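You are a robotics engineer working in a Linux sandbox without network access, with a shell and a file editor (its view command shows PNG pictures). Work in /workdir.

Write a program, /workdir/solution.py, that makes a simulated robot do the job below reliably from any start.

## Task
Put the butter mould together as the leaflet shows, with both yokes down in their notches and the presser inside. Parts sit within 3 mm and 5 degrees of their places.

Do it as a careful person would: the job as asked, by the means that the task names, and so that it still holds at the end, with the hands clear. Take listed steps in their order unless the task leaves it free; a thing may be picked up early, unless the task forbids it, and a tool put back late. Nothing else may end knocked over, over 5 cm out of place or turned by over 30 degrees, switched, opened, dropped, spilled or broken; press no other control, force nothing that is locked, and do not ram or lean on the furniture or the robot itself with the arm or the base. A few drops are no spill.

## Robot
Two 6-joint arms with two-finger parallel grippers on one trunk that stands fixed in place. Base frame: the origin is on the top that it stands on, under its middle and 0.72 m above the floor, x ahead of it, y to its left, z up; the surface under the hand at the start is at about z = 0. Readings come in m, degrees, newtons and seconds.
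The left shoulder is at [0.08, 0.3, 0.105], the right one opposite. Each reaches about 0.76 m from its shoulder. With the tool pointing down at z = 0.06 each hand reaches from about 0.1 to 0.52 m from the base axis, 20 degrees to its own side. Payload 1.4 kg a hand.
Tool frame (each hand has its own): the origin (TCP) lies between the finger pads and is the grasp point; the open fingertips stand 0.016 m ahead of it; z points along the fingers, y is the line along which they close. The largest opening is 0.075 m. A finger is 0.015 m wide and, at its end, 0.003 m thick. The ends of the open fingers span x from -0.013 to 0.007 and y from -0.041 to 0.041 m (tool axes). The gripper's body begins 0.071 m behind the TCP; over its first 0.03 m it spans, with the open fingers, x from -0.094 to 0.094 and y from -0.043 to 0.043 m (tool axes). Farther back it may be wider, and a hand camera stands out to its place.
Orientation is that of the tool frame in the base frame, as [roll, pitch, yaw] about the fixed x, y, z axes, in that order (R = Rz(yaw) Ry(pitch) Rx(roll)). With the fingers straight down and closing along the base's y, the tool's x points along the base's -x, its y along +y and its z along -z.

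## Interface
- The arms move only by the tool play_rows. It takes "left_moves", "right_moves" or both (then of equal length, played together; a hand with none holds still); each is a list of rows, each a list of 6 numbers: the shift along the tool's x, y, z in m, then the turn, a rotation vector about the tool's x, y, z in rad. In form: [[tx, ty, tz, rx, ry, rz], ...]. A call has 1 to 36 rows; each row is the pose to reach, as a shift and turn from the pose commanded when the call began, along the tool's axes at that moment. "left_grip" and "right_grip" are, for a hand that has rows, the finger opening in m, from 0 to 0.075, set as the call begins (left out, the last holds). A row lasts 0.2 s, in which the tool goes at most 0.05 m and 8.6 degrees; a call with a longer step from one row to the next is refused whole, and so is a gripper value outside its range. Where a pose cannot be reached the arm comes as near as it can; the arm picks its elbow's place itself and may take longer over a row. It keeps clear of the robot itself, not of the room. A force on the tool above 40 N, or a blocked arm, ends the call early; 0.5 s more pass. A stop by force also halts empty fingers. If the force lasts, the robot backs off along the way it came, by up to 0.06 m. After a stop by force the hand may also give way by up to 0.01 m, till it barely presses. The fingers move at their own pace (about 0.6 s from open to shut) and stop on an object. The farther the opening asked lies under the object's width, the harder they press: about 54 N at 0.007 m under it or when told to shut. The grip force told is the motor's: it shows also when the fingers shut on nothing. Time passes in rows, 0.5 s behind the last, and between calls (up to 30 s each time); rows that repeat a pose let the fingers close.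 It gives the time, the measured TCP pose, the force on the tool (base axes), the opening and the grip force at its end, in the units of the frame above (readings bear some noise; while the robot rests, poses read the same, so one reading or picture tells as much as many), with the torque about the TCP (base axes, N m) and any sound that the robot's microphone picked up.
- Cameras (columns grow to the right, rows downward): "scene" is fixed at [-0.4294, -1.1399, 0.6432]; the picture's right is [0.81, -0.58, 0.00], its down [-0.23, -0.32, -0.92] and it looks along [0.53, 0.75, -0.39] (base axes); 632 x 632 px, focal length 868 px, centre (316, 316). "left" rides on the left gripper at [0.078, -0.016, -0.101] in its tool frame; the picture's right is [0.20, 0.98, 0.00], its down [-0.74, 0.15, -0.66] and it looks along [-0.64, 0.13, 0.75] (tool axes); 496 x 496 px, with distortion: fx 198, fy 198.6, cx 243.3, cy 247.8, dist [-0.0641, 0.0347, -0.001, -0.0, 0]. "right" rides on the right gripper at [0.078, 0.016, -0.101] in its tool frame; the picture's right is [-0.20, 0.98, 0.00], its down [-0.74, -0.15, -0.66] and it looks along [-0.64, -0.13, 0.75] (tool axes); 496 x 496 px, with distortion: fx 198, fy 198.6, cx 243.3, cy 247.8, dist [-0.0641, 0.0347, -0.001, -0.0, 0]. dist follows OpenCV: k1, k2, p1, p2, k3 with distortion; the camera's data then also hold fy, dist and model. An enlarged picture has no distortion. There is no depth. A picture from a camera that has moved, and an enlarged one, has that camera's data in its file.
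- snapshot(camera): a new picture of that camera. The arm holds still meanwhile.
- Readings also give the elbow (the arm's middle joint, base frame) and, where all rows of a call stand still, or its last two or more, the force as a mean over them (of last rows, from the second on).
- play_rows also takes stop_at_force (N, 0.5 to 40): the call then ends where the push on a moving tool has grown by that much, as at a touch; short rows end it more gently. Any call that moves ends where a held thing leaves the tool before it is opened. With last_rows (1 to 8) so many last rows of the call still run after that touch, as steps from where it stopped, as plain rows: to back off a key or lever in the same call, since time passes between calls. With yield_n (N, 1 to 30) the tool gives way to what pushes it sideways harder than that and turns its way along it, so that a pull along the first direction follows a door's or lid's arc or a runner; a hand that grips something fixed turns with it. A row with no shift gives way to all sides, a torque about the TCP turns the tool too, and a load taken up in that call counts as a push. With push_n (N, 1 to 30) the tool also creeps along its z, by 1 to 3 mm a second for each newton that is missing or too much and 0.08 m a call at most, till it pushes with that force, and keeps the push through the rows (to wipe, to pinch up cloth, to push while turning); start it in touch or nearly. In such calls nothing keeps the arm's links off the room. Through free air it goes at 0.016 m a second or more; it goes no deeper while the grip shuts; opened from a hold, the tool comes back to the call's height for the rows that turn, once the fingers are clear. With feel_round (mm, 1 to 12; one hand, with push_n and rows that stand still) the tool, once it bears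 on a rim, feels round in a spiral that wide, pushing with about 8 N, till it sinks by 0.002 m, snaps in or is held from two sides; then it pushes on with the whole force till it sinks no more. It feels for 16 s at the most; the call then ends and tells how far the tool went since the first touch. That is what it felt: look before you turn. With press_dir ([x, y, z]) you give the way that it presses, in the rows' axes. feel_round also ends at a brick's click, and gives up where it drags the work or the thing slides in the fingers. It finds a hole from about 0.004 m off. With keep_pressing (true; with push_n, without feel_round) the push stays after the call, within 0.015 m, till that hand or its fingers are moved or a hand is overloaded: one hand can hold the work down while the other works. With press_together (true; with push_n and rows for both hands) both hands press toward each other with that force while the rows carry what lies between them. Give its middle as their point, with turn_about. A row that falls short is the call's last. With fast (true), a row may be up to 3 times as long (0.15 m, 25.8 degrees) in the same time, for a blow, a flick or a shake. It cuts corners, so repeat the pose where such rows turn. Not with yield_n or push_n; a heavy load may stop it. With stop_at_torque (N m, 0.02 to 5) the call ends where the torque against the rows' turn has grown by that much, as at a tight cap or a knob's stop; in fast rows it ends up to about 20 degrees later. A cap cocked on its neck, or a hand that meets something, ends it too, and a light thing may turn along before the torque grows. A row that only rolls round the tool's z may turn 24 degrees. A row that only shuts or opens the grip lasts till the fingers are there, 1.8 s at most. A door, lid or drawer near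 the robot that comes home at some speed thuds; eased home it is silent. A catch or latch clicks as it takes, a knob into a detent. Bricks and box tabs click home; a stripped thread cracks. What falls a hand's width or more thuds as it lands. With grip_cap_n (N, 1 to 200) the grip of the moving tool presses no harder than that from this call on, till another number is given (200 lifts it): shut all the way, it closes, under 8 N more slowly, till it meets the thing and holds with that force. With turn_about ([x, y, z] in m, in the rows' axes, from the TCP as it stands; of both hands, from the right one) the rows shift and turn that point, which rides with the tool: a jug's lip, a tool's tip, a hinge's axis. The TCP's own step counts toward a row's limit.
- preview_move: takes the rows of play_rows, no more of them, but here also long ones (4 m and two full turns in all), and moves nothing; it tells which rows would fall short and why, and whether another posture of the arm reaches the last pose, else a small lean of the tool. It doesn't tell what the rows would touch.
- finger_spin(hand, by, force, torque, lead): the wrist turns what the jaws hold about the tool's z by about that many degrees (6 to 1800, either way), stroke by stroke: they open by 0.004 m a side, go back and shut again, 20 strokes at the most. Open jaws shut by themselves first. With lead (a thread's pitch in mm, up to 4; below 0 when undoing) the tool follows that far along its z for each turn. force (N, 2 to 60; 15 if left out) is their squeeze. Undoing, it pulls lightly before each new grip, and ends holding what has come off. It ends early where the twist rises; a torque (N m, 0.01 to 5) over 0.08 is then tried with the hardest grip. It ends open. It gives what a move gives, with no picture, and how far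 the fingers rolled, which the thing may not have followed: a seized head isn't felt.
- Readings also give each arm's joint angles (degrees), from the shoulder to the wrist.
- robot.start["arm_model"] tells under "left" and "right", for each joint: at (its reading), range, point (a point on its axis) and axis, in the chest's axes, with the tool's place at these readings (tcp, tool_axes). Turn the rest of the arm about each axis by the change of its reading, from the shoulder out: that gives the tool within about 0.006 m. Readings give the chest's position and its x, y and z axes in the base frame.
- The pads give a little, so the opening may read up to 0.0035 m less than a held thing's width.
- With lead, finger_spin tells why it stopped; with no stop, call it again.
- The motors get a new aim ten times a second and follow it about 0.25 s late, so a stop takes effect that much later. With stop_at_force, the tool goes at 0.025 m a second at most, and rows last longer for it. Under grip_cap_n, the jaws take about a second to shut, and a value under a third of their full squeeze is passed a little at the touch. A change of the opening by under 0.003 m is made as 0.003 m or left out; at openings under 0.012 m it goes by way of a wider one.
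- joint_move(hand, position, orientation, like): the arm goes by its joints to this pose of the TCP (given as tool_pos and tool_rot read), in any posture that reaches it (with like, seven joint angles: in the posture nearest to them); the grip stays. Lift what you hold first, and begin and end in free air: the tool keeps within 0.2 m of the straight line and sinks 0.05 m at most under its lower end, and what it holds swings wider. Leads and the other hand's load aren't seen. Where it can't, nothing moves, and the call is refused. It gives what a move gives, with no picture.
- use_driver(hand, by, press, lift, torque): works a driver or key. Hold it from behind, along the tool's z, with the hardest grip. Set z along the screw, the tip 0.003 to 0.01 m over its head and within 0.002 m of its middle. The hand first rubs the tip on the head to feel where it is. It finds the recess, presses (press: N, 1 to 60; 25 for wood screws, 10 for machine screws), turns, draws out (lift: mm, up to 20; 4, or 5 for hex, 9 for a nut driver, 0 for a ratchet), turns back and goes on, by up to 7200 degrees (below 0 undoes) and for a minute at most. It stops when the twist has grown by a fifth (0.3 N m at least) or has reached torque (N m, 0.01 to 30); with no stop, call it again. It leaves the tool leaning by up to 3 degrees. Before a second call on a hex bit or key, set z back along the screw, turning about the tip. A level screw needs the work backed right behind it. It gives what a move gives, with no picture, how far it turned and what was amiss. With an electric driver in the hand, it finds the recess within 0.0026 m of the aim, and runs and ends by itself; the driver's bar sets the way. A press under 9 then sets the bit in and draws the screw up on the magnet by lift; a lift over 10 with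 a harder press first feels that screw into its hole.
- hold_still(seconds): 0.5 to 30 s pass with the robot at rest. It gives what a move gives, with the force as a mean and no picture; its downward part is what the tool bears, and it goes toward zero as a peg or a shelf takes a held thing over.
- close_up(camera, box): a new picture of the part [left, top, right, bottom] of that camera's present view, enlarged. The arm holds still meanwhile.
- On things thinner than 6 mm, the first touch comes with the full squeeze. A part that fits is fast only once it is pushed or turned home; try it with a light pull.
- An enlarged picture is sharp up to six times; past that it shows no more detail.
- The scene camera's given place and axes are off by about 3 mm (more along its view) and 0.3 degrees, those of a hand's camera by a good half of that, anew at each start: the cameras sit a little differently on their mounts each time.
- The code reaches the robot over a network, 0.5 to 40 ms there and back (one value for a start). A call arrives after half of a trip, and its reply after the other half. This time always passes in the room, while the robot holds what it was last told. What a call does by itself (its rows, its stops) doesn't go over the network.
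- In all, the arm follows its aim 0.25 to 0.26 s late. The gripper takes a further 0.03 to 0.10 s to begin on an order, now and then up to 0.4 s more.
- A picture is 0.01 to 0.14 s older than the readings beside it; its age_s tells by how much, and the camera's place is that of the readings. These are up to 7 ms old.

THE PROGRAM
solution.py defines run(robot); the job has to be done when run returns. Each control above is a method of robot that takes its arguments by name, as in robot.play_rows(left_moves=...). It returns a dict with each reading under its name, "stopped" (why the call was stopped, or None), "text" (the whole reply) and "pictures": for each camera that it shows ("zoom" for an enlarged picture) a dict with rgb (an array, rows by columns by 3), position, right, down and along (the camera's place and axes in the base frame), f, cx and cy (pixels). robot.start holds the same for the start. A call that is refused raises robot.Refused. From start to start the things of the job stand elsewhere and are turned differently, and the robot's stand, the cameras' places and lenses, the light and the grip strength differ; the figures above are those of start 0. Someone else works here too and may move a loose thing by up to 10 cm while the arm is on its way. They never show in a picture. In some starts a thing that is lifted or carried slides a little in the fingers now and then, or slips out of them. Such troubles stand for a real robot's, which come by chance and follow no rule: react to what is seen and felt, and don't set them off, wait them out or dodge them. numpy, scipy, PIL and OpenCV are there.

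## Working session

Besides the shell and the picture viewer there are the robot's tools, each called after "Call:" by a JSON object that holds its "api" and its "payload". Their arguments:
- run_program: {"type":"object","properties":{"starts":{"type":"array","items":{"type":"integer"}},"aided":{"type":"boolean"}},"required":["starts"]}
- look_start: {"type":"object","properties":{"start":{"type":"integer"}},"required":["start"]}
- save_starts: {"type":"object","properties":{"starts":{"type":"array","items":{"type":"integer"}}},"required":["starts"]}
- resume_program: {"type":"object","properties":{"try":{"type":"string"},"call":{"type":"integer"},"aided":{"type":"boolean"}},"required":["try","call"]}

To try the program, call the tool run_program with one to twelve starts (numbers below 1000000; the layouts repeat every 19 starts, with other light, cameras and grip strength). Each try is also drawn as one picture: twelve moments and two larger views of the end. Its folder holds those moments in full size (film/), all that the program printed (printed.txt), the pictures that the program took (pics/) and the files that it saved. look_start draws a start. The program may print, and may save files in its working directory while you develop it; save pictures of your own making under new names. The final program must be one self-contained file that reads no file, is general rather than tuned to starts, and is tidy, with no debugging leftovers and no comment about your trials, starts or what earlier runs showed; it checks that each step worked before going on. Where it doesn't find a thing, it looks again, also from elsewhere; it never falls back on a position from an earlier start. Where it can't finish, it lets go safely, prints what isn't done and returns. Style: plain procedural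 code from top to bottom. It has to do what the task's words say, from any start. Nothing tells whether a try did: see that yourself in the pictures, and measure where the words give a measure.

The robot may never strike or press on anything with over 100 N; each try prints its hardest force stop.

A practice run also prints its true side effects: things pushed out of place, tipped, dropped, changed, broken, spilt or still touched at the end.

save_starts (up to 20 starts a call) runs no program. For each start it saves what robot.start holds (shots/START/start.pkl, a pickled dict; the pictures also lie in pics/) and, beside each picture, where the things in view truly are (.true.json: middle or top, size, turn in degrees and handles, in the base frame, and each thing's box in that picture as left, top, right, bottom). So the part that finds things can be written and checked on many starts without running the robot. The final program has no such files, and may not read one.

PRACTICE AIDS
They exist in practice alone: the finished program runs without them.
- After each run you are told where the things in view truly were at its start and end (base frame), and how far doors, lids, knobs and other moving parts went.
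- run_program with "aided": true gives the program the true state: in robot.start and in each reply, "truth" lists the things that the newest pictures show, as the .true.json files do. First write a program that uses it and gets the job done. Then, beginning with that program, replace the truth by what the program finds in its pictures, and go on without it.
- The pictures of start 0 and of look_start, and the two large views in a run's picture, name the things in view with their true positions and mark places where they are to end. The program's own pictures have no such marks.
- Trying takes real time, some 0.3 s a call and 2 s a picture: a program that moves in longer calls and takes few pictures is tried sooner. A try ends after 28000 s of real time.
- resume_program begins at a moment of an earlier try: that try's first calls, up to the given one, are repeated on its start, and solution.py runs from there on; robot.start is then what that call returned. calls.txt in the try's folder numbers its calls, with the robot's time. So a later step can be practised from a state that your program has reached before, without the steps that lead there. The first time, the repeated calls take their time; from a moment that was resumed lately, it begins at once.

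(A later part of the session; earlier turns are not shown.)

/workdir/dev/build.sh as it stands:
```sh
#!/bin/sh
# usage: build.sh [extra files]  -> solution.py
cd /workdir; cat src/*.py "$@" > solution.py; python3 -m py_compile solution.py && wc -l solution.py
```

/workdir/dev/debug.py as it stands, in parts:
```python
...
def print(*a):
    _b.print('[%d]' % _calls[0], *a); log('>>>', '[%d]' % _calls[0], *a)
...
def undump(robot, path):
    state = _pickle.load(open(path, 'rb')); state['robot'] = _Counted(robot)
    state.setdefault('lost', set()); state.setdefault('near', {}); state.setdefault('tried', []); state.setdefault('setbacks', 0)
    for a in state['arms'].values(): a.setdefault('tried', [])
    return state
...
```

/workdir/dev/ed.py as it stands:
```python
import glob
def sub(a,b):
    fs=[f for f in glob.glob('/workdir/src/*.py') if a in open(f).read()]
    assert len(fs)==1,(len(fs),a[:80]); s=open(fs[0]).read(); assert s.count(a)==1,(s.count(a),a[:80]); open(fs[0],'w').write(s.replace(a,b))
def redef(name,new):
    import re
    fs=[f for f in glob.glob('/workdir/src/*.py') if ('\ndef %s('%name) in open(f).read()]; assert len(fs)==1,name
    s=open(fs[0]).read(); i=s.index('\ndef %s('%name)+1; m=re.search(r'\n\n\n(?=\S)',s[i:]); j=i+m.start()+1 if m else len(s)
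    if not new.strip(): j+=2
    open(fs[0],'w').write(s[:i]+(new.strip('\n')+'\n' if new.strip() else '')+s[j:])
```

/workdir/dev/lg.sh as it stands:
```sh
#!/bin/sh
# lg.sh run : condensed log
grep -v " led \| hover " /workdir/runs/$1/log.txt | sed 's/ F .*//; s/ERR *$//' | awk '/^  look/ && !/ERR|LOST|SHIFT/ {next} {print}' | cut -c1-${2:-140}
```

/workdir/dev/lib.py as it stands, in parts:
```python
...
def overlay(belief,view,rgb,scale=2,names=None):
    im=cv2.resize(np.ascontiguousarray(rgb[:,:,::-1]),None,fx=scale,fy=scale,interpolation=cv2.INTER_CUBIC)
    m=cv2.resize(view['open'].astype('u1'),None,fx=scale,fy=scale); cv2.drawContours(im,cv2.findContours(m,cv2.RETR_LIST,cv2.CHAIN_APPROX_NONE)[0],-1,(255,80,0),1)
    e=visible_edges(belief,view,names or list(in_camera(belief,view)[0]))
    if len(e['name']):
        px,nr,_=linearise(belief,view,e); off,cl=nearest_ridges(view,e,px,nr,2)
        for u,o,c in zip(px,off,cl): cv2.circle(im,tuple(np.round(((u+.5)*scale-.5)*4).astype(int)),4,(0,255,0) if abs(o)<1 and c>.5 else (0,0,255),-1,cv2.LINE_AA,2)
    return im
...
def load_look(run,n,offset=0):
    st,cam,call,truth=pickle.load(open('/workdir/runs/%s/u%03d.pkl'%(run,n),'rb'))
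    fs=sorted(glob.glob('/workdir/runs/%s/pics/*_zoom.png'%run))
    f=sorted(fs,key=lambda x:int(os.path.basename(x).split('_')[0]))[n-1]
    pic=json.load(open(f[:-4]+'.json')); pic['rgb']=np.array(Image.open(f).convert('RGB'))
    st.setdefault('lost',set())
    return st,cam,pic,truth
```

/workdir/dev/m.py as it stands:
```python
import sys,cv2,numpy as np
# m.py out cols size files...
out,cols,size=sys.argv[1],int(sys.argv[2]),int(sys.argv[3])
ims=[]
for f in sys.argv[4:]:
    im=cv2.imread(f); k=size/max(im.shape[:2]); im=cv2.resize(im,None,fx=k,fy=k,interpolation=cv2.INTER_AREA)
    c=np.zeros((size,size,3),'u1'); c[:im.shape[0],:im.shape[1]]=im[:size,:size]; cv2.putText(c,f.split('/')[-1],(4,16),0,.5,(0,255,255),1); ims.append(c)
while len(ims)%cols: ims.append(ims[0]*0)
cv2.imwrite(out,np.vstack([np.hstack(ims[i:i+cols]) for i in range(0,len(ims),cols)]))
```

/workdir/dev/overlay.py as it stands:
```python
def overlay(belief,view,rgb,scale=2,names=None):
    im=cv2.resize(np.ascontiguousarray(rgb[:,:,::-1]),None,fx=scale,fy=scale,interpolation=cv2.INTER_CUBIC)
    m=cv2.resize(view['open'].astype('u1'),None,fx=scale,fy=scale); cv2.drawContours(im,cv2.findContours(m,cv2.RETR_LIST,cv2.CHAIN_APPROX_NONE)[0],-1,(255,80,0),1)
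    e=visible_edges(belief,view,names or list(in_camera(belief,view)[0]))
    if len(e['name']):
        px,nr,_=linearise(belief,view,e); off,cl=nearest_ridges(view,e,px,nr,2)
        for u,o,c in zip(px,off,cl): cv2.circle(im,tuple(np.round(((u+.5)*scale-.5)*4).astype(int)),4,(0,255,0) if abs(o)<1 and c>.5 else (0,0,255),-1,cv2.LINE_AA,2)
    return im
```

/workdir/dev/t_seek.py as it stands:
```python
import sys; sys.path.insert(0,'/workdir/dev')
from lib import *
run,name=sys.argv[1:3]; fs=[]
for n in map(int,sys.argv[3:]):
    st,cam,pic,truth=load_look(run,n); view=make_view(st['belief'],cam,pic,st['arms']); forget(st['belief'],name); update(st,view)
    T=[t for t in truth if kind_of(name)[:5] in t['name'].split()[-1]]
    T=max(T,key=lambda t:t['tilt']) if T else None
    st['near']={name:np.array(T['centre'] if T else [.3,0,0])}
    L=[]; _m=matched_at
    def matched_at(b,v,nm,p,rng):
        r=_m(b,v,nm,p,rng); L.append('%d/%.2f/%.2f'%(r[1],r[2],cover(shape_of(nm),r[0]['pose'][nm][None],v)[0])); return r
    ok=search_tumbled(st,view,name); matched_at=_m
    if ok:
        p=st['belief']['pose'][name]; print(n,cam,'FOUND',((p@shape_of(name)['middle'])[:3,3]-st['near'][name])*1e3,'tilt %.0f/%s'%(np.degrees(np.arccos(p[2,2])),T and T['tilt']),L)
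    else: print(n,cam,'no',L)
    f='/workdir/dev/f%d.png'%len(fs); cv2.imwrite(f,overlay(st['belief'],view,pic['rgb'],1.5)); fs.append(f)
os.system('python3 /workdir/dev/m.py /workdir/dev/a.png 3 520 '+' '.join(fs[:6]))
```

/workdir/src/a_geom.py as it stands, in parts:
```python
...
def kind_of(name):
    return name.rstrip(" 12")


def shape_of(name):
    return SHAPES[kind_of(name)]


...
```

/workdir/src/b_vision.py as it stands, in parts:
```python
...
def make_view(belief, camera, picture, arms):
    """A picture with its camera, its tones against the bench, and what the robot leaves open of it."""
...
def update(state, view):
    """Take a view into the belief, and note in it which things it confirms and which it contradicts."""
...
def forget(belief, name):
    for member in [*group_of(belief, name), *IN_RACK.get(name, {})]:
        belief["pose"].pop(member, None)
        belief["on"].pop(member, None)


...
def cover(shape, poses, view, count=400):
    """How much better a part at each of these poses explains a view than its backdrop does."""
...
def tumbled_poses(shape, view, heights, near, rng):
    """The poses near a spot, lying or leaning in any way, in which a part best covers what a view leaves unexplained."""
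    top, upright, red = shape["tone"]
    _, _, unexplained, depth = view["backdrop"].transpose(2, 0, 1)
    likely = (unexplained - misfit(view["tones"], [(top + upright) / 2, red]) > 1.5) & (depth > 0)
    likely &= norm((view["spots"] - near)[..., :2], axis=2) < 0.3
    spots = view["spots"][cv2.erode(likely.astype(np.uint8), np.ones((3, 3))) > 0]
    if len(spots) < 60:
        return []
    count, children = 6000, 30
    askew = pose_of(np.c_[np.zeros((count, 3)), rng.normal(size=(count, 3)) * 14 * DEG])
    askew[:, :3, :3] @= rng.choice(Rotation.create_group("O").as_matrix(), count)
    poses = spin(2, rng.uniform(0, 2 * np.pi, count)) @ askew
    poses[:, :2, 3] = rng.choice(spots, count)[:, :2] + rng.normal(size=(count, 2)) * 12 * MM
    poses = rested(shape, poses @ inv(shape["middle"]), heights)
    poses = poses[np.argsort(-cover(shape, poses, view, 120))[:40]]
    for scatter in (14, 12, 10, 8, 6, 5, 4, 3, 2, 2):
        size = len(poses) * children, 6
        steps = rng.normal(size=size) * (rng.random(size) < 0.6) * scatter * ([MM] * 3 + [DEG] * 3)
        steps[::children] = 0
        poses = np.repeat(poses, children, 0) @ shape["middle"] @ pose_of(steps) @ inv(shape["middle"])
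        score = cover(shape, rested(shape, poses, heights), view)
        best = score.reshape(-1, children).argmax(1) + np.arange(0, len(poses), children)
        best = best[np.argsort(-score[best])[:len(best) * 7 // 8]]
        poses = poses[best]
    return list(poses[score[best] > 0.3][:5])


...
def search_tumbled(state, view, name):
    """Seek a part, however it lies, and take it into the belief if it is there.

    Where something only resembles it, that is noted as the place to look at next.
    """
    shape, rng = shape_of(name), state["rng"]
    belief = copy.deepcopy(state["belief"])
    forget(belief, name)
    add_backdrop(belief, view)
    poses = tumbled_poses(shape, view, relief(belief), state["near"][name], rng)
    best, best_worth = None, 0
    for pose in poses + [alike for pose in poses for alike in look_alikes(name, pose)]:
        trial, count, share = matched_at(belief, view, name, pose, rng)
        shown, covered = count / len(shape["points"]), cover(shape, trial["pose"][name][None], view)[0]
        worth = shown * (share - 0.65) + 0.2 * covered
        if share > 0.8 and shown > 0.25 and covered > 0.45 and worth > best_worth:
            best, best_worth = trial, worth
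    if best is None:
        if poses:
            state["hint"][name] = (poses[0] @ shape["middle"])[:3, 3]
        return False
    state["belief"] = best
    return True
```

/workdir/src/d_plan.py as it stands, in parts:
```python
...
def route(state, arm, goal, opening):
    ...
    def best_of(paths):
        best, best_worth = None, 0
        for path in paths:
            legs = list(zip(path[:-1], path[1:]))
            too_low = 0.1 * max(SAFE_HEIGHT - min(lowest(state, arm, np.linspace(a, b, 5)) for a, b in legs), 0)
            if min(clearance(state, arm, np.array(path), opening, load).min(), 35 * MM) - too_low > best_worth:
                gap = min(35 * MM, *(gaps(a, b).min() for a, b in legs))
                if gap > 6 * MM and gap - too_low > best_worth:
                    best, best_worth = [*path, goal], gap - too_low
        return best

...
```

```bash
cd /workdir; sed -i "s/st.setdefault('lost',set())/st.setdefault('lost',set()); st.setdefault('hint',{})/" dev/lib.py; sed -i "s/state.setdefault('lost', set());/state.setdefault('lost', set()); state.setdefault('hint', {});/" dev/debug.py; dev/lg.sh 027_start46 | sed -n '/DROP yoke/,$p' | head -50; echo; dev/lg.sh 027_start50 | sed -n '/DROP yoke/,$p' | head -50
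```

```text
DROP yoke 1 at [371.4 145.3 114.3] call 256
>>> [257]   !! play_rows None ['heard: thud']
>>> [258] Setback: yoke 1 has left the fingers
   sought yoke 1 near [333.  119.3  30.8] 2.1s
  look 85 c260 left  LOST ['yoke 1']  ERR yoke2[-263   31   -6] yoke2-tilt90/0
   sought yoke 1 near [ 317.2 -150.3   53.4] 1.9s
  look 86 c262 scene base:341/0.79 LOST ['yoke 1']  ERR yoke2[-262   30   -6] yoke2-tilt90/0
   sought yoke 1 near [ 322.2 -144.3   57.1] 1.4s
  look 87 c264 right base:239/0.88 LOST ['yoke 1']  ERR yoke2[-262   31   -6] yoke2-tilt90/0
   sought yoke 1 near [ 327.2 -143.9   47.2] 2.2s
  look 88 c266 right base:198/0.87 end2:46/0.59 LOST ['yoke 1']  ERR yoke2[-262   31   -6] yoke2-tilt90/0
   sought yoke 1 near [ 327.2 -143.9   47.2] 1.3s
  look 89 c269 left base:197/0.88 LOST ['yoke 1']  ERR yoke2[-262   31   -6] yoke2-tilt90/0 presser[ 9  0 -1]
   sought yoke 1 near [352.  -98.9  42.6] 1.9s
  look 90 c271 left base:208/0.76 LOST ['yoke 1']  ERR yoke2[-263   31   -6] yoke2-tilt90/0 presser[ 9  0 -1]
   sought yoke 1 near [352.  -98.9  42.6] 1.0s
  look 91 c273 left  LOST ['yoke 1']  ERR yoke2[-263   31   -6] yoke2-tilt90/0 presser[ 9  0 -1]
   sought yoke 1 near [ 319.3 -141.3   65.6] 1.3s
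  look 92 c276 right base:236/0.86 end1:47/0.49 LOST ['yoke 1']  ERR yoke2[-263   31   -6] yoke2-tilt90/0 presser[ 9  0 -1]
   sought yoke 1 near [ 318.6 -143.6   41.4] 1.3s
  look 93 c278 right base:236/0.94 LOST ['yoke 1']  ERR yoke2[-263   31   -6] yoke2-tilt90/0 presser[ 9  0 -1]
   sought yoke 1 near [ 318.6 -143.6   41.4] 1.4s
  look 94 c280 right base:106/0.92 side2:90/0.52 LOST ['yoke 1']  ERR yoke2[-263   31   -6] yoke2-tilt90/0 presser[ 9  0 -1]
   sought yoke 1 near [ 327.  -144.7   48.2] 2.1s
  look 95 c282 right base:224/0.84 LOST ['yoke 1']  ERR yoke2[-263   31   -6] yoke2-tilt90/0 presser[ 9  0 -1]
   sought yoke 1 near [ 327.  -144.7   48.2] 0.7s
  look 96 c285 left base:25/0.80 LOST ['yoke 1']  ERR yoke2[-8 -4  0] yoke2[-263   30   -6] yoke2-tilt90/0 presser[ 9 -1 -1]
   sought yoke 1 near [ 327.  -144.7   48.2] 1.0s
  look 97 c287 left base:193/0.88 LOST ['yoke 1']  ERR yoke2[-263   30   -6] yoke2-tilt90/0 presser[10 -1 -1]
   sought yoke 1 near [ 327.  -144.7   48.2] 1.1s
  look 98 c289 left  LOST ['yoke 1']  ERR yoke2[-263   30   -6] yoke2-tilt90/0 presser[10 -1 -1]
   sought yoke 1 near [ 327.  -144.7   48.2] 0.7s
  look 99 c291 left  LOST ['yoke 1']  ERR yoke2[-263   30   -6] yoke2-tilt90/0 presser[10 -1 -1]
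   sought yoke 1 near [ 327.  -144.7   48.2] 1.1s
  look 100 c294 right base:206/0.84 side2:152/0.56 LOST ['yoke 1']  ERR yoke2[-263   30   -6] yoke2-tilt90/0 presser[10 -1 -1]
   sought yoke 1 near [ 325.9 -140.2   51.4] 2.3s
  look 101 c296 right base:236/0.88 LOST ['yoke 1']  ERR yoke2[-263   30   -6] yoke2-tilt90/0 presser[10 -1 -1]
   sought yoke 1 near [ 325.9 -140.2   51.4] 1.2s
  look 102 c298 right base:159/0.92 side2:95/0.37 LOST ['yoke 1']  ERR yoke2[-263   31   -6] yoke2-tilt90/0 presser[10  0 -1]
   sought yoke 1 near [ 325.9 -140.2   51.4] 1.3s
  look 103 c300 right  LOST ['yoke 1']  ERR yoke2[-263   31   -6] yoke2-tilt90/0 presser[10  0 -1]
   sought yoke 1 near [ 323.9 -142.7   46.1] 2.4s
  look 104 c302 right base:190/0.85 end2:42/0.52 LOST ['yoke 1']  ERR yoke2[-263   31   -6] yoke2-tilt90/0 presser[10 -1 -1]
>>> [302] Setback: yoke 1 is not found
   sought yoke 1 near [ 323.9 -142.7   46.1] 1.2s
  look 105 c304 right base:233/0.93 LOST ['yoke 1']  ERR yoke2[-263   31   -6] yoke2-tilt90/0 presser[10 -1 -1]
   sought yoke 1 near [ 319.6 -147.2   54. ] 2.5s
  look 106 c306 scene base:340/0.80 LOST ['yoke 1']  ERR yoke2[-263   30   -6] yoke2-tilt90/0 presser[10 -1 -1]
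   sought yoke 1 near [ 319.6 -147.2   54. ] 1.2s
  look 107 c308 right base:229/0.92 LOST ['yoke 1']  ERR yoke2[-263   30   -6] yoke2-tilt90/0 presser[10 -1 -1]

DROP yoke 2 at [225.7 502.8 201.5] call 269
>>> [270]   !! play_rows None ['heard: thud, thud']
  base moved [-0.  0.] -0.0 q [ 39. -10.  87.  85.  -6.  45.]
>>> [271] Setback: yoke 2 has left the fingers
   sought yoke 2 near [211.8 774.8  32.3] 2.3s
  look 88 c273 left  LOST ['yoke 2']  ERR yoke1[ 32 -47  12] yoke1-tilt90/0
   sought yoke 2 near [298.4 859.   56.1] 2.4s
  look 89 c275 scene base:304/0.71 LOST ['yoke 2']  ERR yoke1[ 33 -48  12] yoke1-tilt90/0
   sought yoke 2 near [284.3 829.1  56.3] 3.1s
  look 90 c276 scene  LOST ['yoke 2']  ERR yoke1[ 33 -48  12] yoke1-tilt90/0
   sought yoke 2 near [283.7 822.2  55. ] 2.4s
  look 91 c277 scene  LOST ['yoke 2']  ERR yoke1[ 33 -48  12] yoke1-tilt90/0
   sought yoke 2 near [283.7 822.2  55. ] 0.9s
  look 92 c279 left base:149/0.79 side2:23/0.13 LOST ['yoke 2']  ERR yoke1[ 33 -48  12] yoke1-tilt90/0
   sought yoke 2 near [283.7 822.2  55. ] 0.8s
  look 93 c281 left base:271/0.77 end2:45/0.51 LOST ['yoke 2']  ERR yoke1[ 33 -48  12] yoke1-tilt90/0
   sought yoke 2 near [210.3 774.1  26.6] 1.9s
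  look 94 c283 left  LOST ['yoke 2']  ERR yoke1[ 33 -49  12] yoke1-tilt90/0
   sought yoke 2 near [210.3 774.1  26.6] 0.8s
  look 95 c286 right base:183/0.75 LOST ['yoke 2']  ERR yoke1[ 33 -48  12] yoke1-tilt90/0
   sought yoke 2 near [210.3 774.1  26.6] 0.8s
  look 96 c288 right base:189/0.97 end2:57/0.53 LOST ['yoke 2']  ERR yoke1[ 33 -48  12] yoke1-tilt90/0
   sought yoke 2 near [210.3 774.1  26.6] 0.7s
  look 97 c290 right  LOST ['yoke 2']  ERR yoke1[ 33 -48  12] yoke1-tilt90/0
   sought yoke 2 near [284.5 815.6  55.7] 2.7s
  look 98 c291 scene  LOST ['yoke 2']  ERR yoke1[ 33 -48  12] yoke1-tilt90/0
   sought yoke 2 near [284.5 815.6  55.7] 0.7s
  look 99 c294 left base:198/0.86 presser:58/0.52 end1:46/0.59 LOST ['yoke 2']  ERR yoke1[ 33 -48  12] yoke1-tilt90/0
   sought yoke 2 near [284.5 815.6  55.7] 0.7s
  look 100 c296 left base:284/0.73 end2:45/0.53 LOST ['yoke 2']  ERR yoke1[ 33 -48  12] yoke1-tilt90/0
   sought yoke 2 near [371.2 790.9  24.2] 1.9s
  look 101 c298 left base:185/0.83 LOST ['yoke 2']  ERR yoke1[ 33 -49  12] yoke1-tilt90/0
   sought yoke 2 near [182.9 771.8  33.8] 2.1s
  look 102 c300 left  LOST ['yoke 2']  ERR yoke1[ 33 -49  12] yoke1-tilt90/0
   sought yoke 2 near [182.9 771.8  33.8] 0.8s
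  look 103 c303 right base:216/0.77 siderack:44/0.48 LOST ['yoke 2']  ERR yoke1[ 33 -48  12] yoke1-tilt90/0
   sought yoke 2 near [182.9 771.8  33.8] 0.7s
  look 104 c305 right base:200/0.96 end2:46/0.50 LOST ['yoke 2']  ERR yoke1[ 33 -48  12] yoke1-tilt90/0
   sought yoke 2 near [182.9 771.8  33.8] 1.0s
  look 105 c307 right base:110/0.89 LOST ['yoke 2']  ERR yoke1[ 33 -48  12] yoke1-tilt90/0
   sought yoke 2 near [182.9 771.8  33.8] 0.7s
  look 106 c309 right  LOST ['yoke 2']  ERR yoke1[ 33 -48  12] yoke1-tilt90/0
   sought yoke 2 near [280.4 821.4  57.4] 2.7s
  look 107 c310 scene  LOST ['yoke 2']  ERR yoke1[ 33 -48  12] yoke1-tilt90/0
>>> [310] Setback: yoke 2 is not found
   sought yoke 2 near [282.4 817.6  57. ] 3.3s
  look 108 c311 scene  LOST ['yoke 2']  ERR yoke1[ 33 -48  12] yoke1-tilt90/0
   sought yoke 2 near [292.9 860.3  57.1] 2.3s
  look 109 c313 scene base:309/0.69 end1:47/0.60 LOST ['yoke 2']  ERR yoke1[ 33 -48  12] yoke1-tilt90/0
   sought yoke 2 near [286.7 815.9  55.6] 2.5s
```

```bash
cd /workdir; python3 dev/t_seek.py 027_start46 "yoke 1" 85 86 87 88 90 92; cp dev/a.png dev/b.png; python3 dev/t_seek.py 027_start50 "yoke 2" 88 89 92 94 100 102
```

```text
85 left no []
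86 scene no []
87 right no []
88 right no []
90 left no []
92 right no []
88 left FOUND [-7.53  3.52 -0.01] tilt 90/90 []
89 scene FOUND [-6.52  2.35 -0.  ] tilt 90/90 []
92 left no []
94 left FOUND [-6.47  2.25  0.  ] tilt 90/90 []
100 left no []
102 left FOUND [-6.98  2.54 -0.  ] tilt 90/90 []
```

View /workdir/dev/b.png

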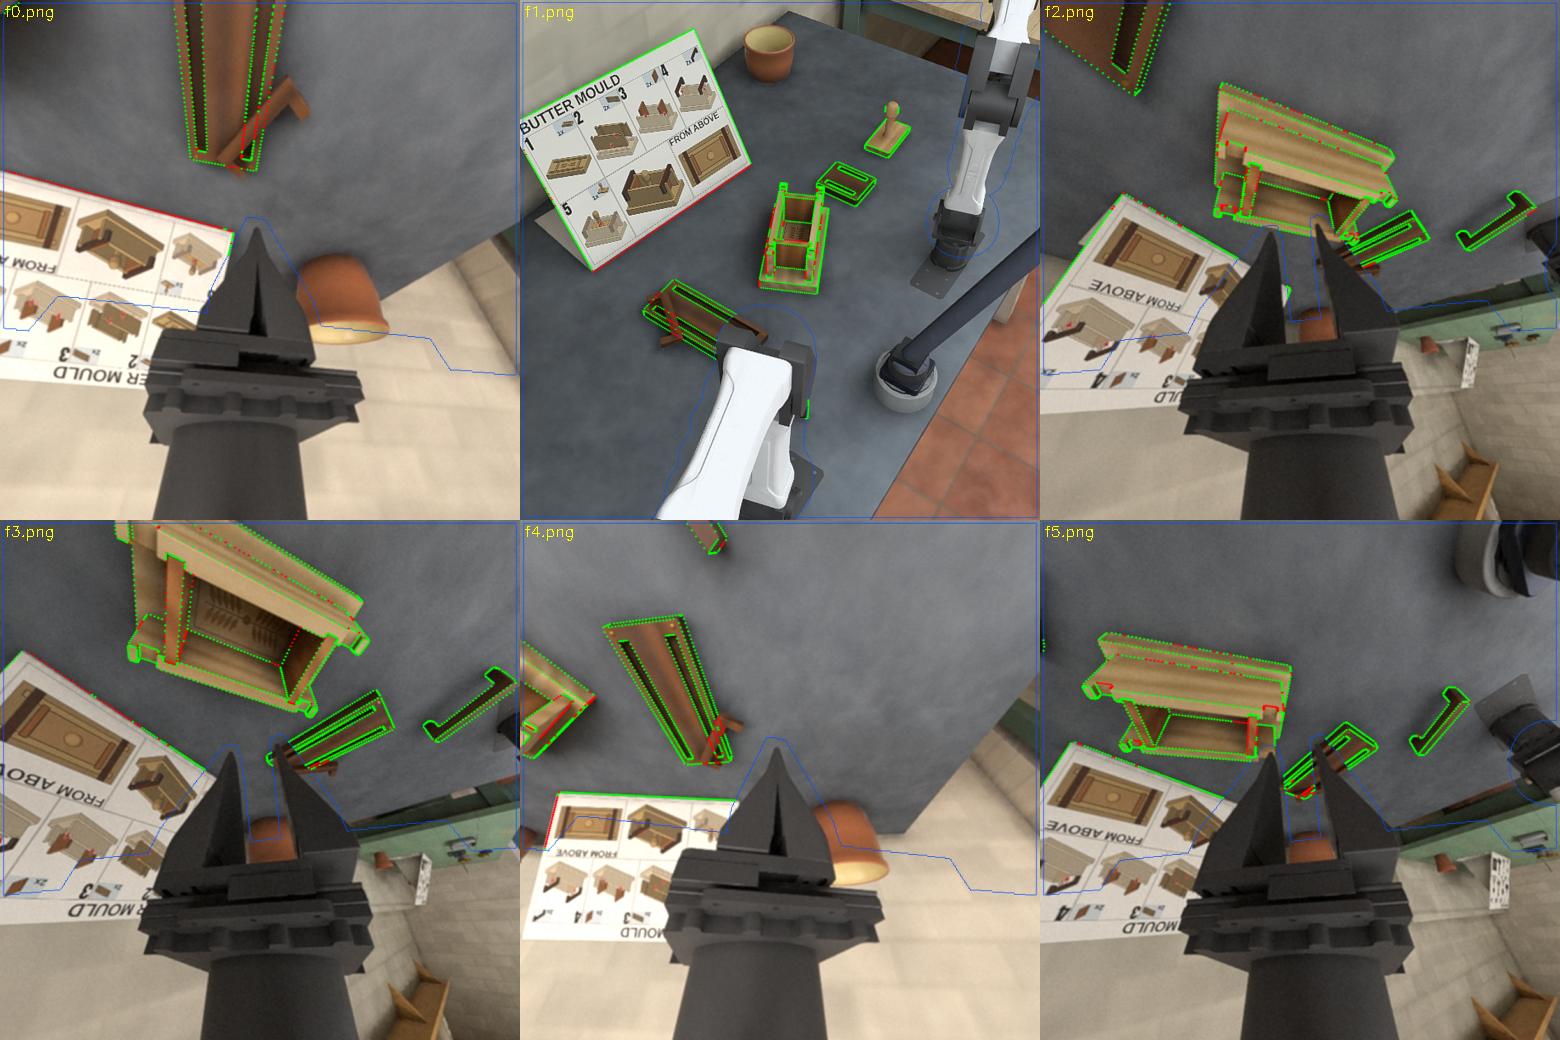

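```bash
cd /workdir; cat > dev/t_seek.py <<'E'
import sys; sys.path.insert(0,'/workdir/dev')
import lib
from lib import *
run,name=sys.argv[1:3]; fs=[]
_m=lib.matched_at
for n in map(int,sys.argv[3:]):
    st,cam,pic,truth=load_look(run,n); view=make_view(st['belief'],cam,pic,st['arms']); forget(st['belief'],name); update(st,view)
    T=[t for t in truth if kind_of(name)[:5] in t['name'].split()[-1]]
    T=max(T,key=lambda t:t['tilt']) if T else None
    st['near']={name:np.array(T['centre'] if T else [.3,0,0])}
    L=[]
    def matched_at(b,v,nm,p,rng):
        r=_m(b,v,nm,p,rng); c=(r[0]['pose'][nm]@shape_of(nm)['middle'])[:3,3]
        L.append('%d/%.2f/%.2f>%.2f/d%d'%(r[1],r[2],cover(shape_of(nm),p[None],v)[0],cover(shape_of(nm),r[0]['pose'][nm][None],v)[0],norm(c-st['near'][name])*1e3)); return r
    lib.matched_at=matched_at
    ok=search_tumbled(st,view,name)
    if ok:
        p=st['belief']['pose'][name]; print(n,cam,'FOUND',((p@shape_of(name)['middle'])[:3,3]-st['near'][name])*1e3,'tilt %.0f/%s'%(np.degrees(np.arccos(p[2,2])),T and T['tilt']),L)
    else: print(n,cam,'no',L)
    f='/workdir/dev/f%d.png'%len(fs); cv2.imwrite(f,overlay(st['belief'],view,pic['rgb'],1.5)); fs.append(f)
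os.system('python3 /workdir/dev/m.py /workdir/dev/a.png 3 520 '+' '.join(fs[:6]))
E
python3 - <<'E'
import sys; sys.path.insert(0,'/workdir/dev')
from ed import *
sub("poses[score[best] > 0.3][:5]","poses[score[best] > 0.1][:5]")
sub("covered > 0.45","covered > 0.15")
E
python3 dev/t_seek.py 027_start46 "yoke 1" 85 86 87 88 90 92
```

```text
85 left FOUND [ 1.76 13.89 -9.41] tilt 109/90 ['126/0.86/0.40>0.38/d11', '145/0.86/0.39>0.38/d16', '122/0.86/0.35>0.36/d11', '76/0.55/0.32>0.30/d35', '85/0.56/0.30>0.30/d9', '131/0.44/-0.23>-0.17/d12', '128/0.48/-0.18>-0.14/d14', '153/0.48/-0.23>-0.25/d11', '91/0.43/-0.14>-0.11/d43', '77/0.51/0.17>0.17/d6']
86 scene FOUND [-3.66 12.51  3.29] tilt 89/90 ['145/0.92/0.40>0.40/d13', '143/0.92/0.36>0.39/d24', '90/0.50/0.29>0.20/d79', '149/0.64/0.27>0.29/d49', '144/0.92/0.23>0.39/d24', '127/0.57/-0.11>-0.11/d10', '84/0.40/-0.20>0.05/d27', '81/0.59/0.28>0.30/d78', '133/0.53/0.11>0.07/d53', '130/0.49/-0.15>-0.12/d23']
87 right no ['43/0.58/0.29>0.29/d50', '35/0.57/0.29>0.20/d34', '45/0.56/0.28>0.27/d61', '21/0.57/0.27>0.15/d65', '49/0.82/0.27>0.25/d57', '42/0.57/0.18>0.17/d49', '39/0.64/0.16>0.17/d32', '41/0.63/0.17>0.16/d73', '40/0.70/0.16>0.16/d61', '38/0.55/-0.00>0.01/d58']
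88 right FOUND [ 0.37 16.08 -4.7 ] tilt 91/90 ['67/0.96/0.34>0.32/d16', '61/0.69/0.34>0.33/d6', '95/0.77/0.33>0.29/d24', '66/0.44/0.32>0.28/d10', '71/0.69/0.32>0.30/d8', '73/0.49/-0.15>-0.18/d16', '79/0.71/0.08>0.22/d8', '67/0.88/0.27>0.05/d22', '53/0.45/0.06>0.05/d14', '46/0.96/0.12>0.21/d13']
90 left FOUND [ -56.15 -223.78   18.51] tilt 6/90 ['70/0.66/0.40>0.25/d224', '77/0.60/0.40>0.32/d218', '66/0.65/0.39>0.32/d227', '72/0.81/0.37>0.33/d231', '124/0.80/0.34>0.28/d196', '110/0.56/0.34>0.27/d218', '95/0.55/0.34>0.27/d216', '46/0.80/0.33>0.23/d228', '107/0.65/0.27>0.39/d227', '128/0.78/0.32>0.29/d198']
92 right no []
```

```bash
cd /workdir; python3 - <<'E'
import sys; sys.path.insert(0,'/workdir/dev')
from ed import *
sub("poses[score[best] > 0.1][:5]","poses[score[best] > 0.25][:5]")
sub("covered > 0.15","covered > 0.3")
sub("best, best_worth = None, 0\n    for pose in poses +","best, best_worth = None, 0.17\n    for pose in poses +")
E
python3 dev/t_seek.py 027_start46 "yoke 1" 85 86 87 88 90 92 | cut -c1-100; cp -r src dev/src_v6; dev/build.sh dev/debug.py
```

```text
85 left FOUND [ 1.76 13.89 -9.41] tilt 109/90 ['126/0.86/0.40>0.38/d11', '145/0.86/0.39>0.38/d16', '
86 scene FOUND [-3.66 12.51  3.29] tilt 89/90 ['145/0.92/0.40>0.40/d13', '143/0.92/0.36>0.39/d24', '
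87 right no ['43/0.58/0.29>0.29/d50', '35/0.57/0.29>0.20/d34', '45/0.56/0.28>0.27/d61', '21/0.57/0.2
88 right no ['67/0.96/0.34>0.32/d16', '61/0.69/0.34>0.33/d6', '95/0.77/0.33>0.29/d24', '66/0.44/0.32
90 left no ['70/0.66/0.40>0.25/d224', '77/0.60/0.40>0.32/d218', '66/0.65/0.39>0.32/d227', '72/0.81/0
92 right no []
2136 solution.py
```

Call:
{"api": "run_program", "payload": {"starts": [40,42,51,52,53,54,55,56,57,58,59,60], "aided": true}}

```text
start 40: the program ran to its end; ended at 561 s after 286 calls; force stops 0; side effects: none; picture: runs/028_start40/film.png
truly, at the start (base frame, m): carved mould base middle [0.299, -0.201, 0.011], turned -135.0 degrees; mould side middle [0.345, 0.118, 0.046], turned 0.0 degrees; mould end middle [0.325, -0.334, 0.046], turned -90.0 degrees; mould yoke middle [0.168, 0.181, 0.019], turned 124.0 degrees; mould side middle [0.345, 0.062, 0.046], turned 0.0 degrees; mould end middle [0.325, -0.386, 0.046], turned -90.0 degrees; mould yoke middle [0.349, -0.02, 0.019], turned -122.0 degrees; butter presser middle [0.303, -0.484, 0.05], turned -167.0 degrees; leaflet middle [0.58, -0.271, 0.133], turned -84.0 degrees; cream crock middle [0.685, 0.35, 0.075], turned -90.0 degrees; butter crock middle [0.695, -0.61, 0.045], turned -90.0 degrees
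truly, at the end (base frame, m): carved mould base middle [0.301, -0.2, 0.011], turned -135.0 degrees; mould side middle [0.327, -0.226, 0.05], turned -135.0 degrees; mould end middle [0.344, -0.158, 0.05], turned -135.0 degrees; mould yoke middle [0.246, -0.255, 0.076], turned -135.0 degrees; mould side middle [0.276, -0.175, 0.05], turned 45.0 degrees; mould end middle [0.258, -0.242, 0.05], turned -135.0 degrees; mould yoke middle [0.357, -0.146, 0.076], turned -135.0 degrees; butter presser middle [0.301, -0.202, 0.072], turned -135.0 degrees
[251] Setback: presser has been moved
[254] Setback: presser has been moved
[286] The mould is put together.

start 42: the program ran to its end; ended at 466 s after 259 calls; force stops 0; side effects: none; picture: runs/028_start42/film.png
truly, at the start (base frame, m): carved mould base middle [0.34, -0.151, 0.011], turned -122.0 degrees; mould side middle [0.295, 0.068, 0.046], turned 0.0 degrees; mould end middle [0.275, -0.384, 0.046], turned -90.0 degrees; mould yoke middle [0.274, 0.156, 0.019], turned 98.0 degrees; mould side middle [0.295, 0.012, 0.046], turned 0.0 degrees; mould end middle [0.275, -0.436, 0.046], turned -90.0 degrees; mould yoke middle [0.265, 0.275, 0.019], turned 53.0 degrees; butter presser middle [0.431, -0.403, 0.05], turned 112.0 degrees; leaflet middle [0.62, -0.19, 0.133], turned -94.0 degrees; cream crock middle [0.635, 0.3, 0.075], turned -90.0 degrees; butter crock middle [0.645, -0.66, 0.045], turned -90.0 degrees
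truly, at the end (base frame, m): carved mould base middle [0.339, -0.15, 0.011], turned -122.0 degrees; mould side middle [0.37, -0.169, 0.05], turned -123.0 degrees; mould end middle [0.372, -0.099, 0.05], turned -123.0 degrees; mould yoke middle [0.381, -0.084, 0.076], turned 58.0 degrees; mould side middle [0.309, -0.131, 0.05], turned 57.0 degrees; mould end middle [0.306, -0.2, 0.05], turned -122.0 degrees; mould yoke middle [0.297, -0.216, 0.076], turned -122.0 degrees; butter presser middle [0.338, -0.15, 0.072], turned 57.0 degrees
[259] The mould is put together.

start 51: the program ran to its end; ended at 547 s after 298 calls; force stops 0; side effects: none; picture: runs/028_start51/film.png
truly, at the start (base frame, m): carved mould base middle [0.317, 0.002, 0.011], turned 126.0 degrees; mould side middle [0.345, 0.268, 0.046], turned 0.0 degrees; mould end middle [0.325, -0.184, 0.046], turned -90.0 degrees; mould yoke middle [0.408, 0.413, 0.019], turned 63.0 degrees; mould side middle [0.345, 0.212, 0.046], turned 0.0 degrees; mould end middle [0.325, -0.236, 0.046], turned -90.0 degrees; mould yoke middle [0.247, 0.159, 0.019], turned 77.0 degrees; butter presser middle [0.389, -0.37, 0.05], turned -35.0 degrees; leaflet middle [0.652, -0.102, 0.133], turned -79.0 degrees; butter crock middle [0.695, -0.46, 0.045], turned -90.0 degrees; cream crock middle [0.685, 0.5, 0.075], turned -90.0 degrees
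truly, at the end (base frame, m): carved mould base middle [0.318, 0.001, 0.011], turned 124.0 degrees; mould side middle [0.288, -0.019, 0.05], turned 124.0 degrees; mould end middle [0.352, -0.048, 0.05], turned -56.0 degrees; mould yoke middle [0.362, -0.063, 0.076], turned -56.0 degrees; mould side middle [0.348, 0.021, 0.05], turned -56.0 degrees; mould end middle [0.284, 0.051, 0.05], turned -56.0 degrees; butter presser middle [0.318, 0.001, 0.072], turned -57.0 degrees
[298] The mould is put together.

start 52: the program ran to its end; ended at 501 s after 274 calls; force stops 0; side effects: none; picture: runs/028_start52/film.png
truly, at the start (base frame, m): carved mould base middle [0.27, -0.248, 0.011], turned -62.0 degrees; mould side middle [0.295, 0.018, 0.046], turned 0.0 degrees; mould end middle [0.275, -0.434, 0.046], turned -90.0 degrees; mould yoke middle [0.464, -0.013, 0.019], turned 41.0 degrees; mould side middle [0.295, -0.038, 0.046], turned 0.0 degrees; mould end middle [0.275, -0.486, 0.046], turned -90.0 degrees; mould yoke middle [0.24, 0.162, 0.019], turned -2.0 degrees; butter presser middle [0.286, -0.626, 0.05], turned 40.0 degrees; leaflet middle [0.576, -0.383, 0.133], turned -90.0 degrees; cream crock middle [0.635, 0.25, 0.075], turned -90.0 degrees
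truly, at the end (base frame, m): carved mould base middle [0.273, -0.251, 0.011], turned -63.0 degrees; mould side middle [0.241, -0.268, 0.05], turned 117.0 degrees; mould end middle [0.246, -0.198, 0.05], turned -63.0 degrees; mould yoke middle [0.238, -0.182, 0.076], turned -63.0 degrees; mould side middle [0.306, -0.235, 0.05], turned -63.0 degrees; mould end middle [0.3, -0.305, 0.05], turned -63.0 degrees; mould yoke middle [0.308, -0.321, 0.076], turned -63.0 degrees; butter presser middle [0.273, -0.253, 0.072], turned 117.0 degrees
[216] Setback: yoke 1 did not go home
[227] Setback: yoke 1 did not go home
[274] The mould is put together.

start 53: the program ran to its end; ended at 481 s after 254 calls; force stops 0; side effects: none; picture: runs/028_start53/film.png
truly, at the start (base frame, m): carved mould base middle [0.28, -0.092, 0.011], turned 18.0 degrees; mould side middle [0.295, 0.118, 0.046], turned 0.0 degrees; mould end middle [0.275, -0.334, 0.046], turned -90.0 degrees; mould yoke middle [0.358, 0.193, 0.019], turned -100.0 degrees; mould side middle [0.295, 0.062, 0.046], turned 0.0 degrees; mould end middle [0.275, -0.386, 0.046], turned -90.0 degrees; mould yoke middle [0.164, 0.209, 0.019], turned 3.0 degrees; butter presser middle [0.192, -0.525, 0.05], turned -127.0 degrees; leaflet middle [0.589, -0.188, 0.133], turned -97.0 degrees; cream crock middle [0.635, 0.35, 0.075], turned -90.0 degrees; butter crock middle [0.645, -0.61, 0.045], turned -90.0 degrees
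truly, at the end (base frame, m): carved mould base middle [0.282, -0.092, 0.011], turned 17.0 degrees; mould side middle [0.293, -0.127, 0.05], turned -163.0 degrees; mould end middle [0.339, -0.075, 0.05], turned 17.0 degrees; mould yoke middle [0.207, -0.115, 0.076], turned -163.0 degrees; mould side middle [0.271, -0.058, 0.05], turned 17.0 degrees; mould end middle [0.225, -0.11, 0.05], turned 17.0 degrees; mould yoke middle [0.356, -0.069, 0.076], turned 18.0 degrees
[254] The mould is put together.

start 54: the program ran to its end; ended at 506 s after 287 calls; force stops 0; side effects: none; picture: runs/028_start54/film.png
truly, at the start (base frame, m): carved mould base middle [0.254, -0.126, 0.011], turned 70.0 degrees; mould side middle [0.345, 0.168, 0.046], turned 0.0 degrees; mould end middle [0.325, -0.284, 0.046], turned -90.0 degrees; mould yoke middle [0.287, 0.232, 0.019], turned 41.0 degrees; mould side middle [0.345, 0.112, 0.046], turned 0.0 degrees; mould end middle [0.325, -0.336, 0.046], turned -90.0 degrees; mould yoke middle [0.438, 0.356, 0.019], turned -101.0 degrees; butter presser middle [0.184, -0.429, 0.05], turned -102.0 degrees; leaflet middle [0.559, -0.221, 0.133], turned -72.0 degrees; cream crock middle [0.685, 0.4, 0.075], turned -90.0 degrees; butter crock middle [0.695, -0.56, 0.045], turned -90.0 degrees
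truly, at the end (base frame, m): carved mould base middle [0.252, -0.126, 0.011], turned 70.0 degrees; mould side middle [0.218, -0.114, 0.05], turned 69.0 degrees; mould end middle [0.272, -0.07, 0.05], turned -111.0 degrees; mould yoke middle [0.224, -0.2, 0.076], turned -111.0 degrees; mould side middle [0.285, -0.139, 0.05], turned -111.0 degrees; mould end middle [0.23, -0.183, 0.05], turned -110.0 degrees; mould yoke middle [0.279, -0.053, 0.076], turned -111.0 degrees; butter presser middle [0.251, -0.127, 0.072], turned -110.0 degrees
[287] The mould is put together.

start 55: the program ran to its end; ended at 528 s after 293 calls; force stops 0; side effects: none; picture: runs/028_start55/film.png
truly, at the start (base frame, m): carved mould base middle [0.388, -0.18, 0.011], turned -90.0 degrees; mould side middle [0.345, 0.068, 0.046], turned 0.0 degrees; mould end middle [0.325, -0.384, 0.046], turned -90.0 degrees; mould yoke middle [0.141, 0.16, 0.019], turned 30.0 degrees; mould side middle [0.345, 0.012, 0.046], turned 0.0 degrees; mould end middle [0.325, -0.436, 0.046], turned -90.0 degrees; mould yoke middle [0.393, 0.306, 0.019], turned -176.0 degrees; butter presser middle [0.296, -0.609, 0.05], turned -2.0 degrees; leaflet middle [0.623, -0.203, 0.133], turned -86.0 degrees; cream crock middle [0.685, 0.3, 0.075], turned -90.0 degrees
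truly, at the end (base frame, m): carved mould base middle [0.386, -0.183, 0.011], turned -91.0 degrees; mould side middle [0.422, -0.184, 0.05], turned -91.0 degrees; mould end middle [0.385, -0.243, 0.05], turned -91.0 degrees; mould yoke middle [0.387, -0.105, 0.076], turned -91.0 degrees; mould side middle [0.35, -0.182, 0.05], turned 89.0 degrees; mould end middle [0.387, -0.123, 0.05], turned -91.0 degrees; mould yoke middle [0.385, -0.261, 0.076], turned -91.0 degrees; butter presser middle [0.385, -0.184, 0.072], turned 89.0 degrees
[293] The mould is put together.

start 56: the program ran to its end; ended at 442 s after 238 calls; force stops 0; side effects: none; picture: runs/028_start56/film.png
truly, at the start (base frame, m): carved mould base middle [0.24, -0.111, 0.011], turned 148.0 degrees; mould side middle [0.345, 0.168, 0.046], turned 0.0 degrees; mould end middle [0.325, -0.284, 0.046], turned -90.0 degrees; mould yoke middle [0.438, -0.097, 0.019], turned -175.0 degrees; mould side middle [0.345, 0.112, 0.046], turned 0.0 degrees; mould end middle [0.325, -0.336, 0.046], turned -90.0 degrees; mould yoke middle [0.277, 0.319, 0.019], turned -28.0 degrees; butter presser middle [0.197, -0.433, 0.05], turned 39.0 degrees; leaflet middle [0.625, -0.122, 0.133], turned -75.0 degrees; cream crock middle [0.685, 0.4, 0.075], turned -90.0 degrees; butter crock middle [0.695, -0.56, 0.045], turned -90.0 degrees
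truly, at the end (base frame, m): carved mould base middle [0.239, -0.108, 0.011], turned 148.0 degrees; mould side middle [0.258, -0.078, 0.05], turned -32.0 degrees; mould end middle [0.188, -0.076, 0.05], turned -32.0 degrees; mould yoke middle [0.173, -0.066, 0.076], turned 148.0 degrees; mould side middle [0.219, -0.139, 0.05], turned 148.0 degrees; mould end middle [0.289, -0.141, 0.05], turned -32.0 degrees; mould yoke middle [0.304, -0.15, 0.076], turned 148.0 degrees; butter presser middle [0.238, -0.108, 0.072], turned 148.0 degrees
[238] The mould is put together.

start 57: the program ran to its end; ended at 568 s after 292 calls; force stops 0; side effects: none; picture: runs/028_start57/film.png
truly, at the start (base frame, m): carved mould base middle [0.352, -0.102, 0.011], turned 51.0 degrees; mould side middle [0.295, 0.118, 0.046], turned 0.0 degrees; mould end middle [0.275, -0.334, 0.046], turned -90.0 degrees; mould yoke middle [0.455, 0.16, 0.019], turned -36.0 degrees; mould side middle [0.295, 0.062, 0.046], turned 0.0 degrees; mould end middle [0.275, -0.386, 0.046], turned -90.0 degrees; mould yoke middle [0.257, 0.264, 0.019], turned 98.0 degrees; butter presser middle [0.248, -0.505, 0.05], turned 112.0 degrees; leaflet middle [0.608, -0.203, 0.133], turned -96.0 degrees; cream crock middle [0.635, 0.35, 0.075], turned -90.0 degrees; butter crock middle [0.645, -0.61, 0.045], turned -90.0 degrees
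truly, at the end (base frame, m): carved mould base middle [0.352, -0.101, 0.011], turned 51.0 degrees; mould side middle [0.379, -0.123, 0.05], turned -129.0 degrees; mould end middle [0.389, -0.053, 0.05], turned -129.0 degrees; mould yoke middle [0.4, -0.04, 0.076], turned -129.0 degrees; mould side middle [0.323, -0.078, 0.05], turned 51.0 degrees; mould end middle [0.313, -0.147, 0.05], turned -129.0 degrees; mould yoke middle [0.302, -0.161, 0.076], turned -129.0 degrees; butter presser middle [0.35, -0.101, 0.072], turned 51.0 degrees
[248]   !! play_rows stopped in row 5 (right hand): the held thing left the tool; the commanded pose is now the measured one ['heard: thud']
[249] Setback: presser has left the fingers
[292] The mould is put together.

start 58: the program ran to its end; ended at 582 s after 309 calls; force stops 0; side effects: none; picture: runs/028_start58/film.png
truly, at the start (base frame, m): carved mould base middle [0.379, 0.052, 0.011], turned -180.0 degrees; mould side middle [0.345, 0.268, 0.046], turned 0.0 degrees; mould end middle [0.325, -0.184, 0.046], turned -90.0 degrees; mould yoke middle [0.325, 0.373, 0.019], turned -76.0 degrees; mould side middle [0.345, 0.212, 0.046], turned 0.0 degrees; mould end middle [0.325, -0.236, 0.046], turned -90.0 degrees; mould yoke middle [0.148, 0.054, 0.019], turned 87.0 degrees; butter presser middle [0.412, -0.105, 0.05], turned 25.0 degrees; butter crock middle [0.695, -0.46, 0.045], turned -90.0 degrees; leaflet middle [0.669, 0.058, 0.133], turned -88.0 degrees; cream crock middle [0.685, 0.5, 0.075], turned -90.0 degrees
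truly, at the end (base frame, m): carved mould base middle [0.379, 0.053, 0.011], turned 179.0 degrees; mould side middle [0.379, 0.089, 0.05], turned -1.0 degrees; mould end middle [0.318, 0.054, 0.05], turned -1.0 degrees; mould yoke middle [0.3, 0.054, 0.076], turned 179.0 degrees; mould side middle [0.378, 0.017, 0.05], turned 179.0 degrees; mould end middle [0.438, 0.052, 0.05], turned -1.0 degrees; mould yoke middle [0.456, 0.052, 0.076], turned 179.0 degrees; butter presser middle [0.377, 0.052, 0.072], turned -1.0 degrees
[309] The mould is put together.

start 59: the program ran to its end; ended at 502 s after 281 calls; force stops 0; side effects: none; picture: runs/028_start59/film.png
truly, at the start (base frame, m): carved mould base middle [0.299, -0.201, 0.011], turned -135.0 degrees; mould side middle [0.345, 0.118, 0.046], turned 0.0 degrees; mould end middle [0.325, -0.334, 0.046], turned -90.0 degrees; mould yoke middle [0.168, 0.181, 0.019], turned 124.0 degrees; mould side middle [0.345, 0.062, 0.046], turned 0.0 degrees; mould end middle [0.325, -0.386, 0.046], turned -90.0 degrees; mould yoke middle [0.349, -0.02, 0.019], turned -122.0 degrees; butter presser middle [0.303, -0.484, 0.05], turned -167.0 degrees; leaflet middle [0.58, -0.271, 0.133], turned -84.0 degrees; cream crock middle [0.685, 0.35, 0.075], turned -90.0 degrees; butter crock middle [0.695, -0.61, 0.045], turned -90.0 degrees
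truly, at the end (base frame, m): carved mould base middle [0.302, -0.202, 0.011], turned -136.0 degrees; mould side middle [0.327, -0.228, 0.05], turned -136.0 degrees; mould end middle [0.345, -0.16, 0.05], turned -136.0 degrees; mould yoke middle [0.245, -0.256, 0.076], turned 44.0 degrees; mould side middle [0.276, -0.176, 0.05], turned 44.0 degrees; mould end middle [0.258, -0.243, 0.05], turned -136.0 degrees; mould yoke middle [0.357, -0.148, 0.076], turned -136.0 degrees; butter presser middle [0.301, -0.202, 0.072], turned -135.0 degrees
[281] The mould is put together.

start 60: the program ran to its end; ended at 774 s after 406 calls; force stops 0; side effects: none; picture: runs/028_start60/film.png
truly, at the start (base frame, m): carved mould base middle [0.278, -0.187, 0.011], turned -140.0 degrees; mould side middle [0.345, 0.018, 0.046], turned 0.0 degrees; mould end middle [0.325, -0.434, 0.046], turned -90.0 degrees; mould yoke middle [0.314, 0.086, 0.019], turned -107.0 degrees; mould side middle [0.345, -0.038, 0.046], turned 0.0 degrees; mould end middle [0.325, -0.486, 0.046], turned -90.0 degrees; mould yoke middle [0.486, 0.122, 0.019], turned -144.0 degrees; butter presser middle [0.53, -0.467, 0.05], turned 65.0 degrees; cream crock middle [0.685, 0.25, 0.075], turned -90.0 degrees
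truly, at the end (base frame, m): carved mould base middle [0.276, -0.182, 0.011], turned -140.0 degrees; mould side middle [0.299, -0.209, 0.05], turned -140.0 degrees; mould end middle [0.321, -0.143, 0.05], turned 40.0 degrees; mould yoke middle [0.335, -0.131, 0.076], turned -140.0 degrees; mould side middle [0.252, -0.154, 0.05], turned 40.0 degrees; mould end middle [0.229, -0.22, 0.05], turned -140.0 degrees; mould yoke middle [0.216, -0.232, 0.076], turned 40.0 degrees; butter presser middle [0.275, -0.181, 0.072], turned 40.0 degrees
[62]   !! play_rows stopped in row 11 (left hand): the held thing left the tool; the commanded pose is now the measured one []
[63] Setback: side 1 has left the fingers
[171] Setback: end 1 has not found both housings
[406] The mould is put together.
```

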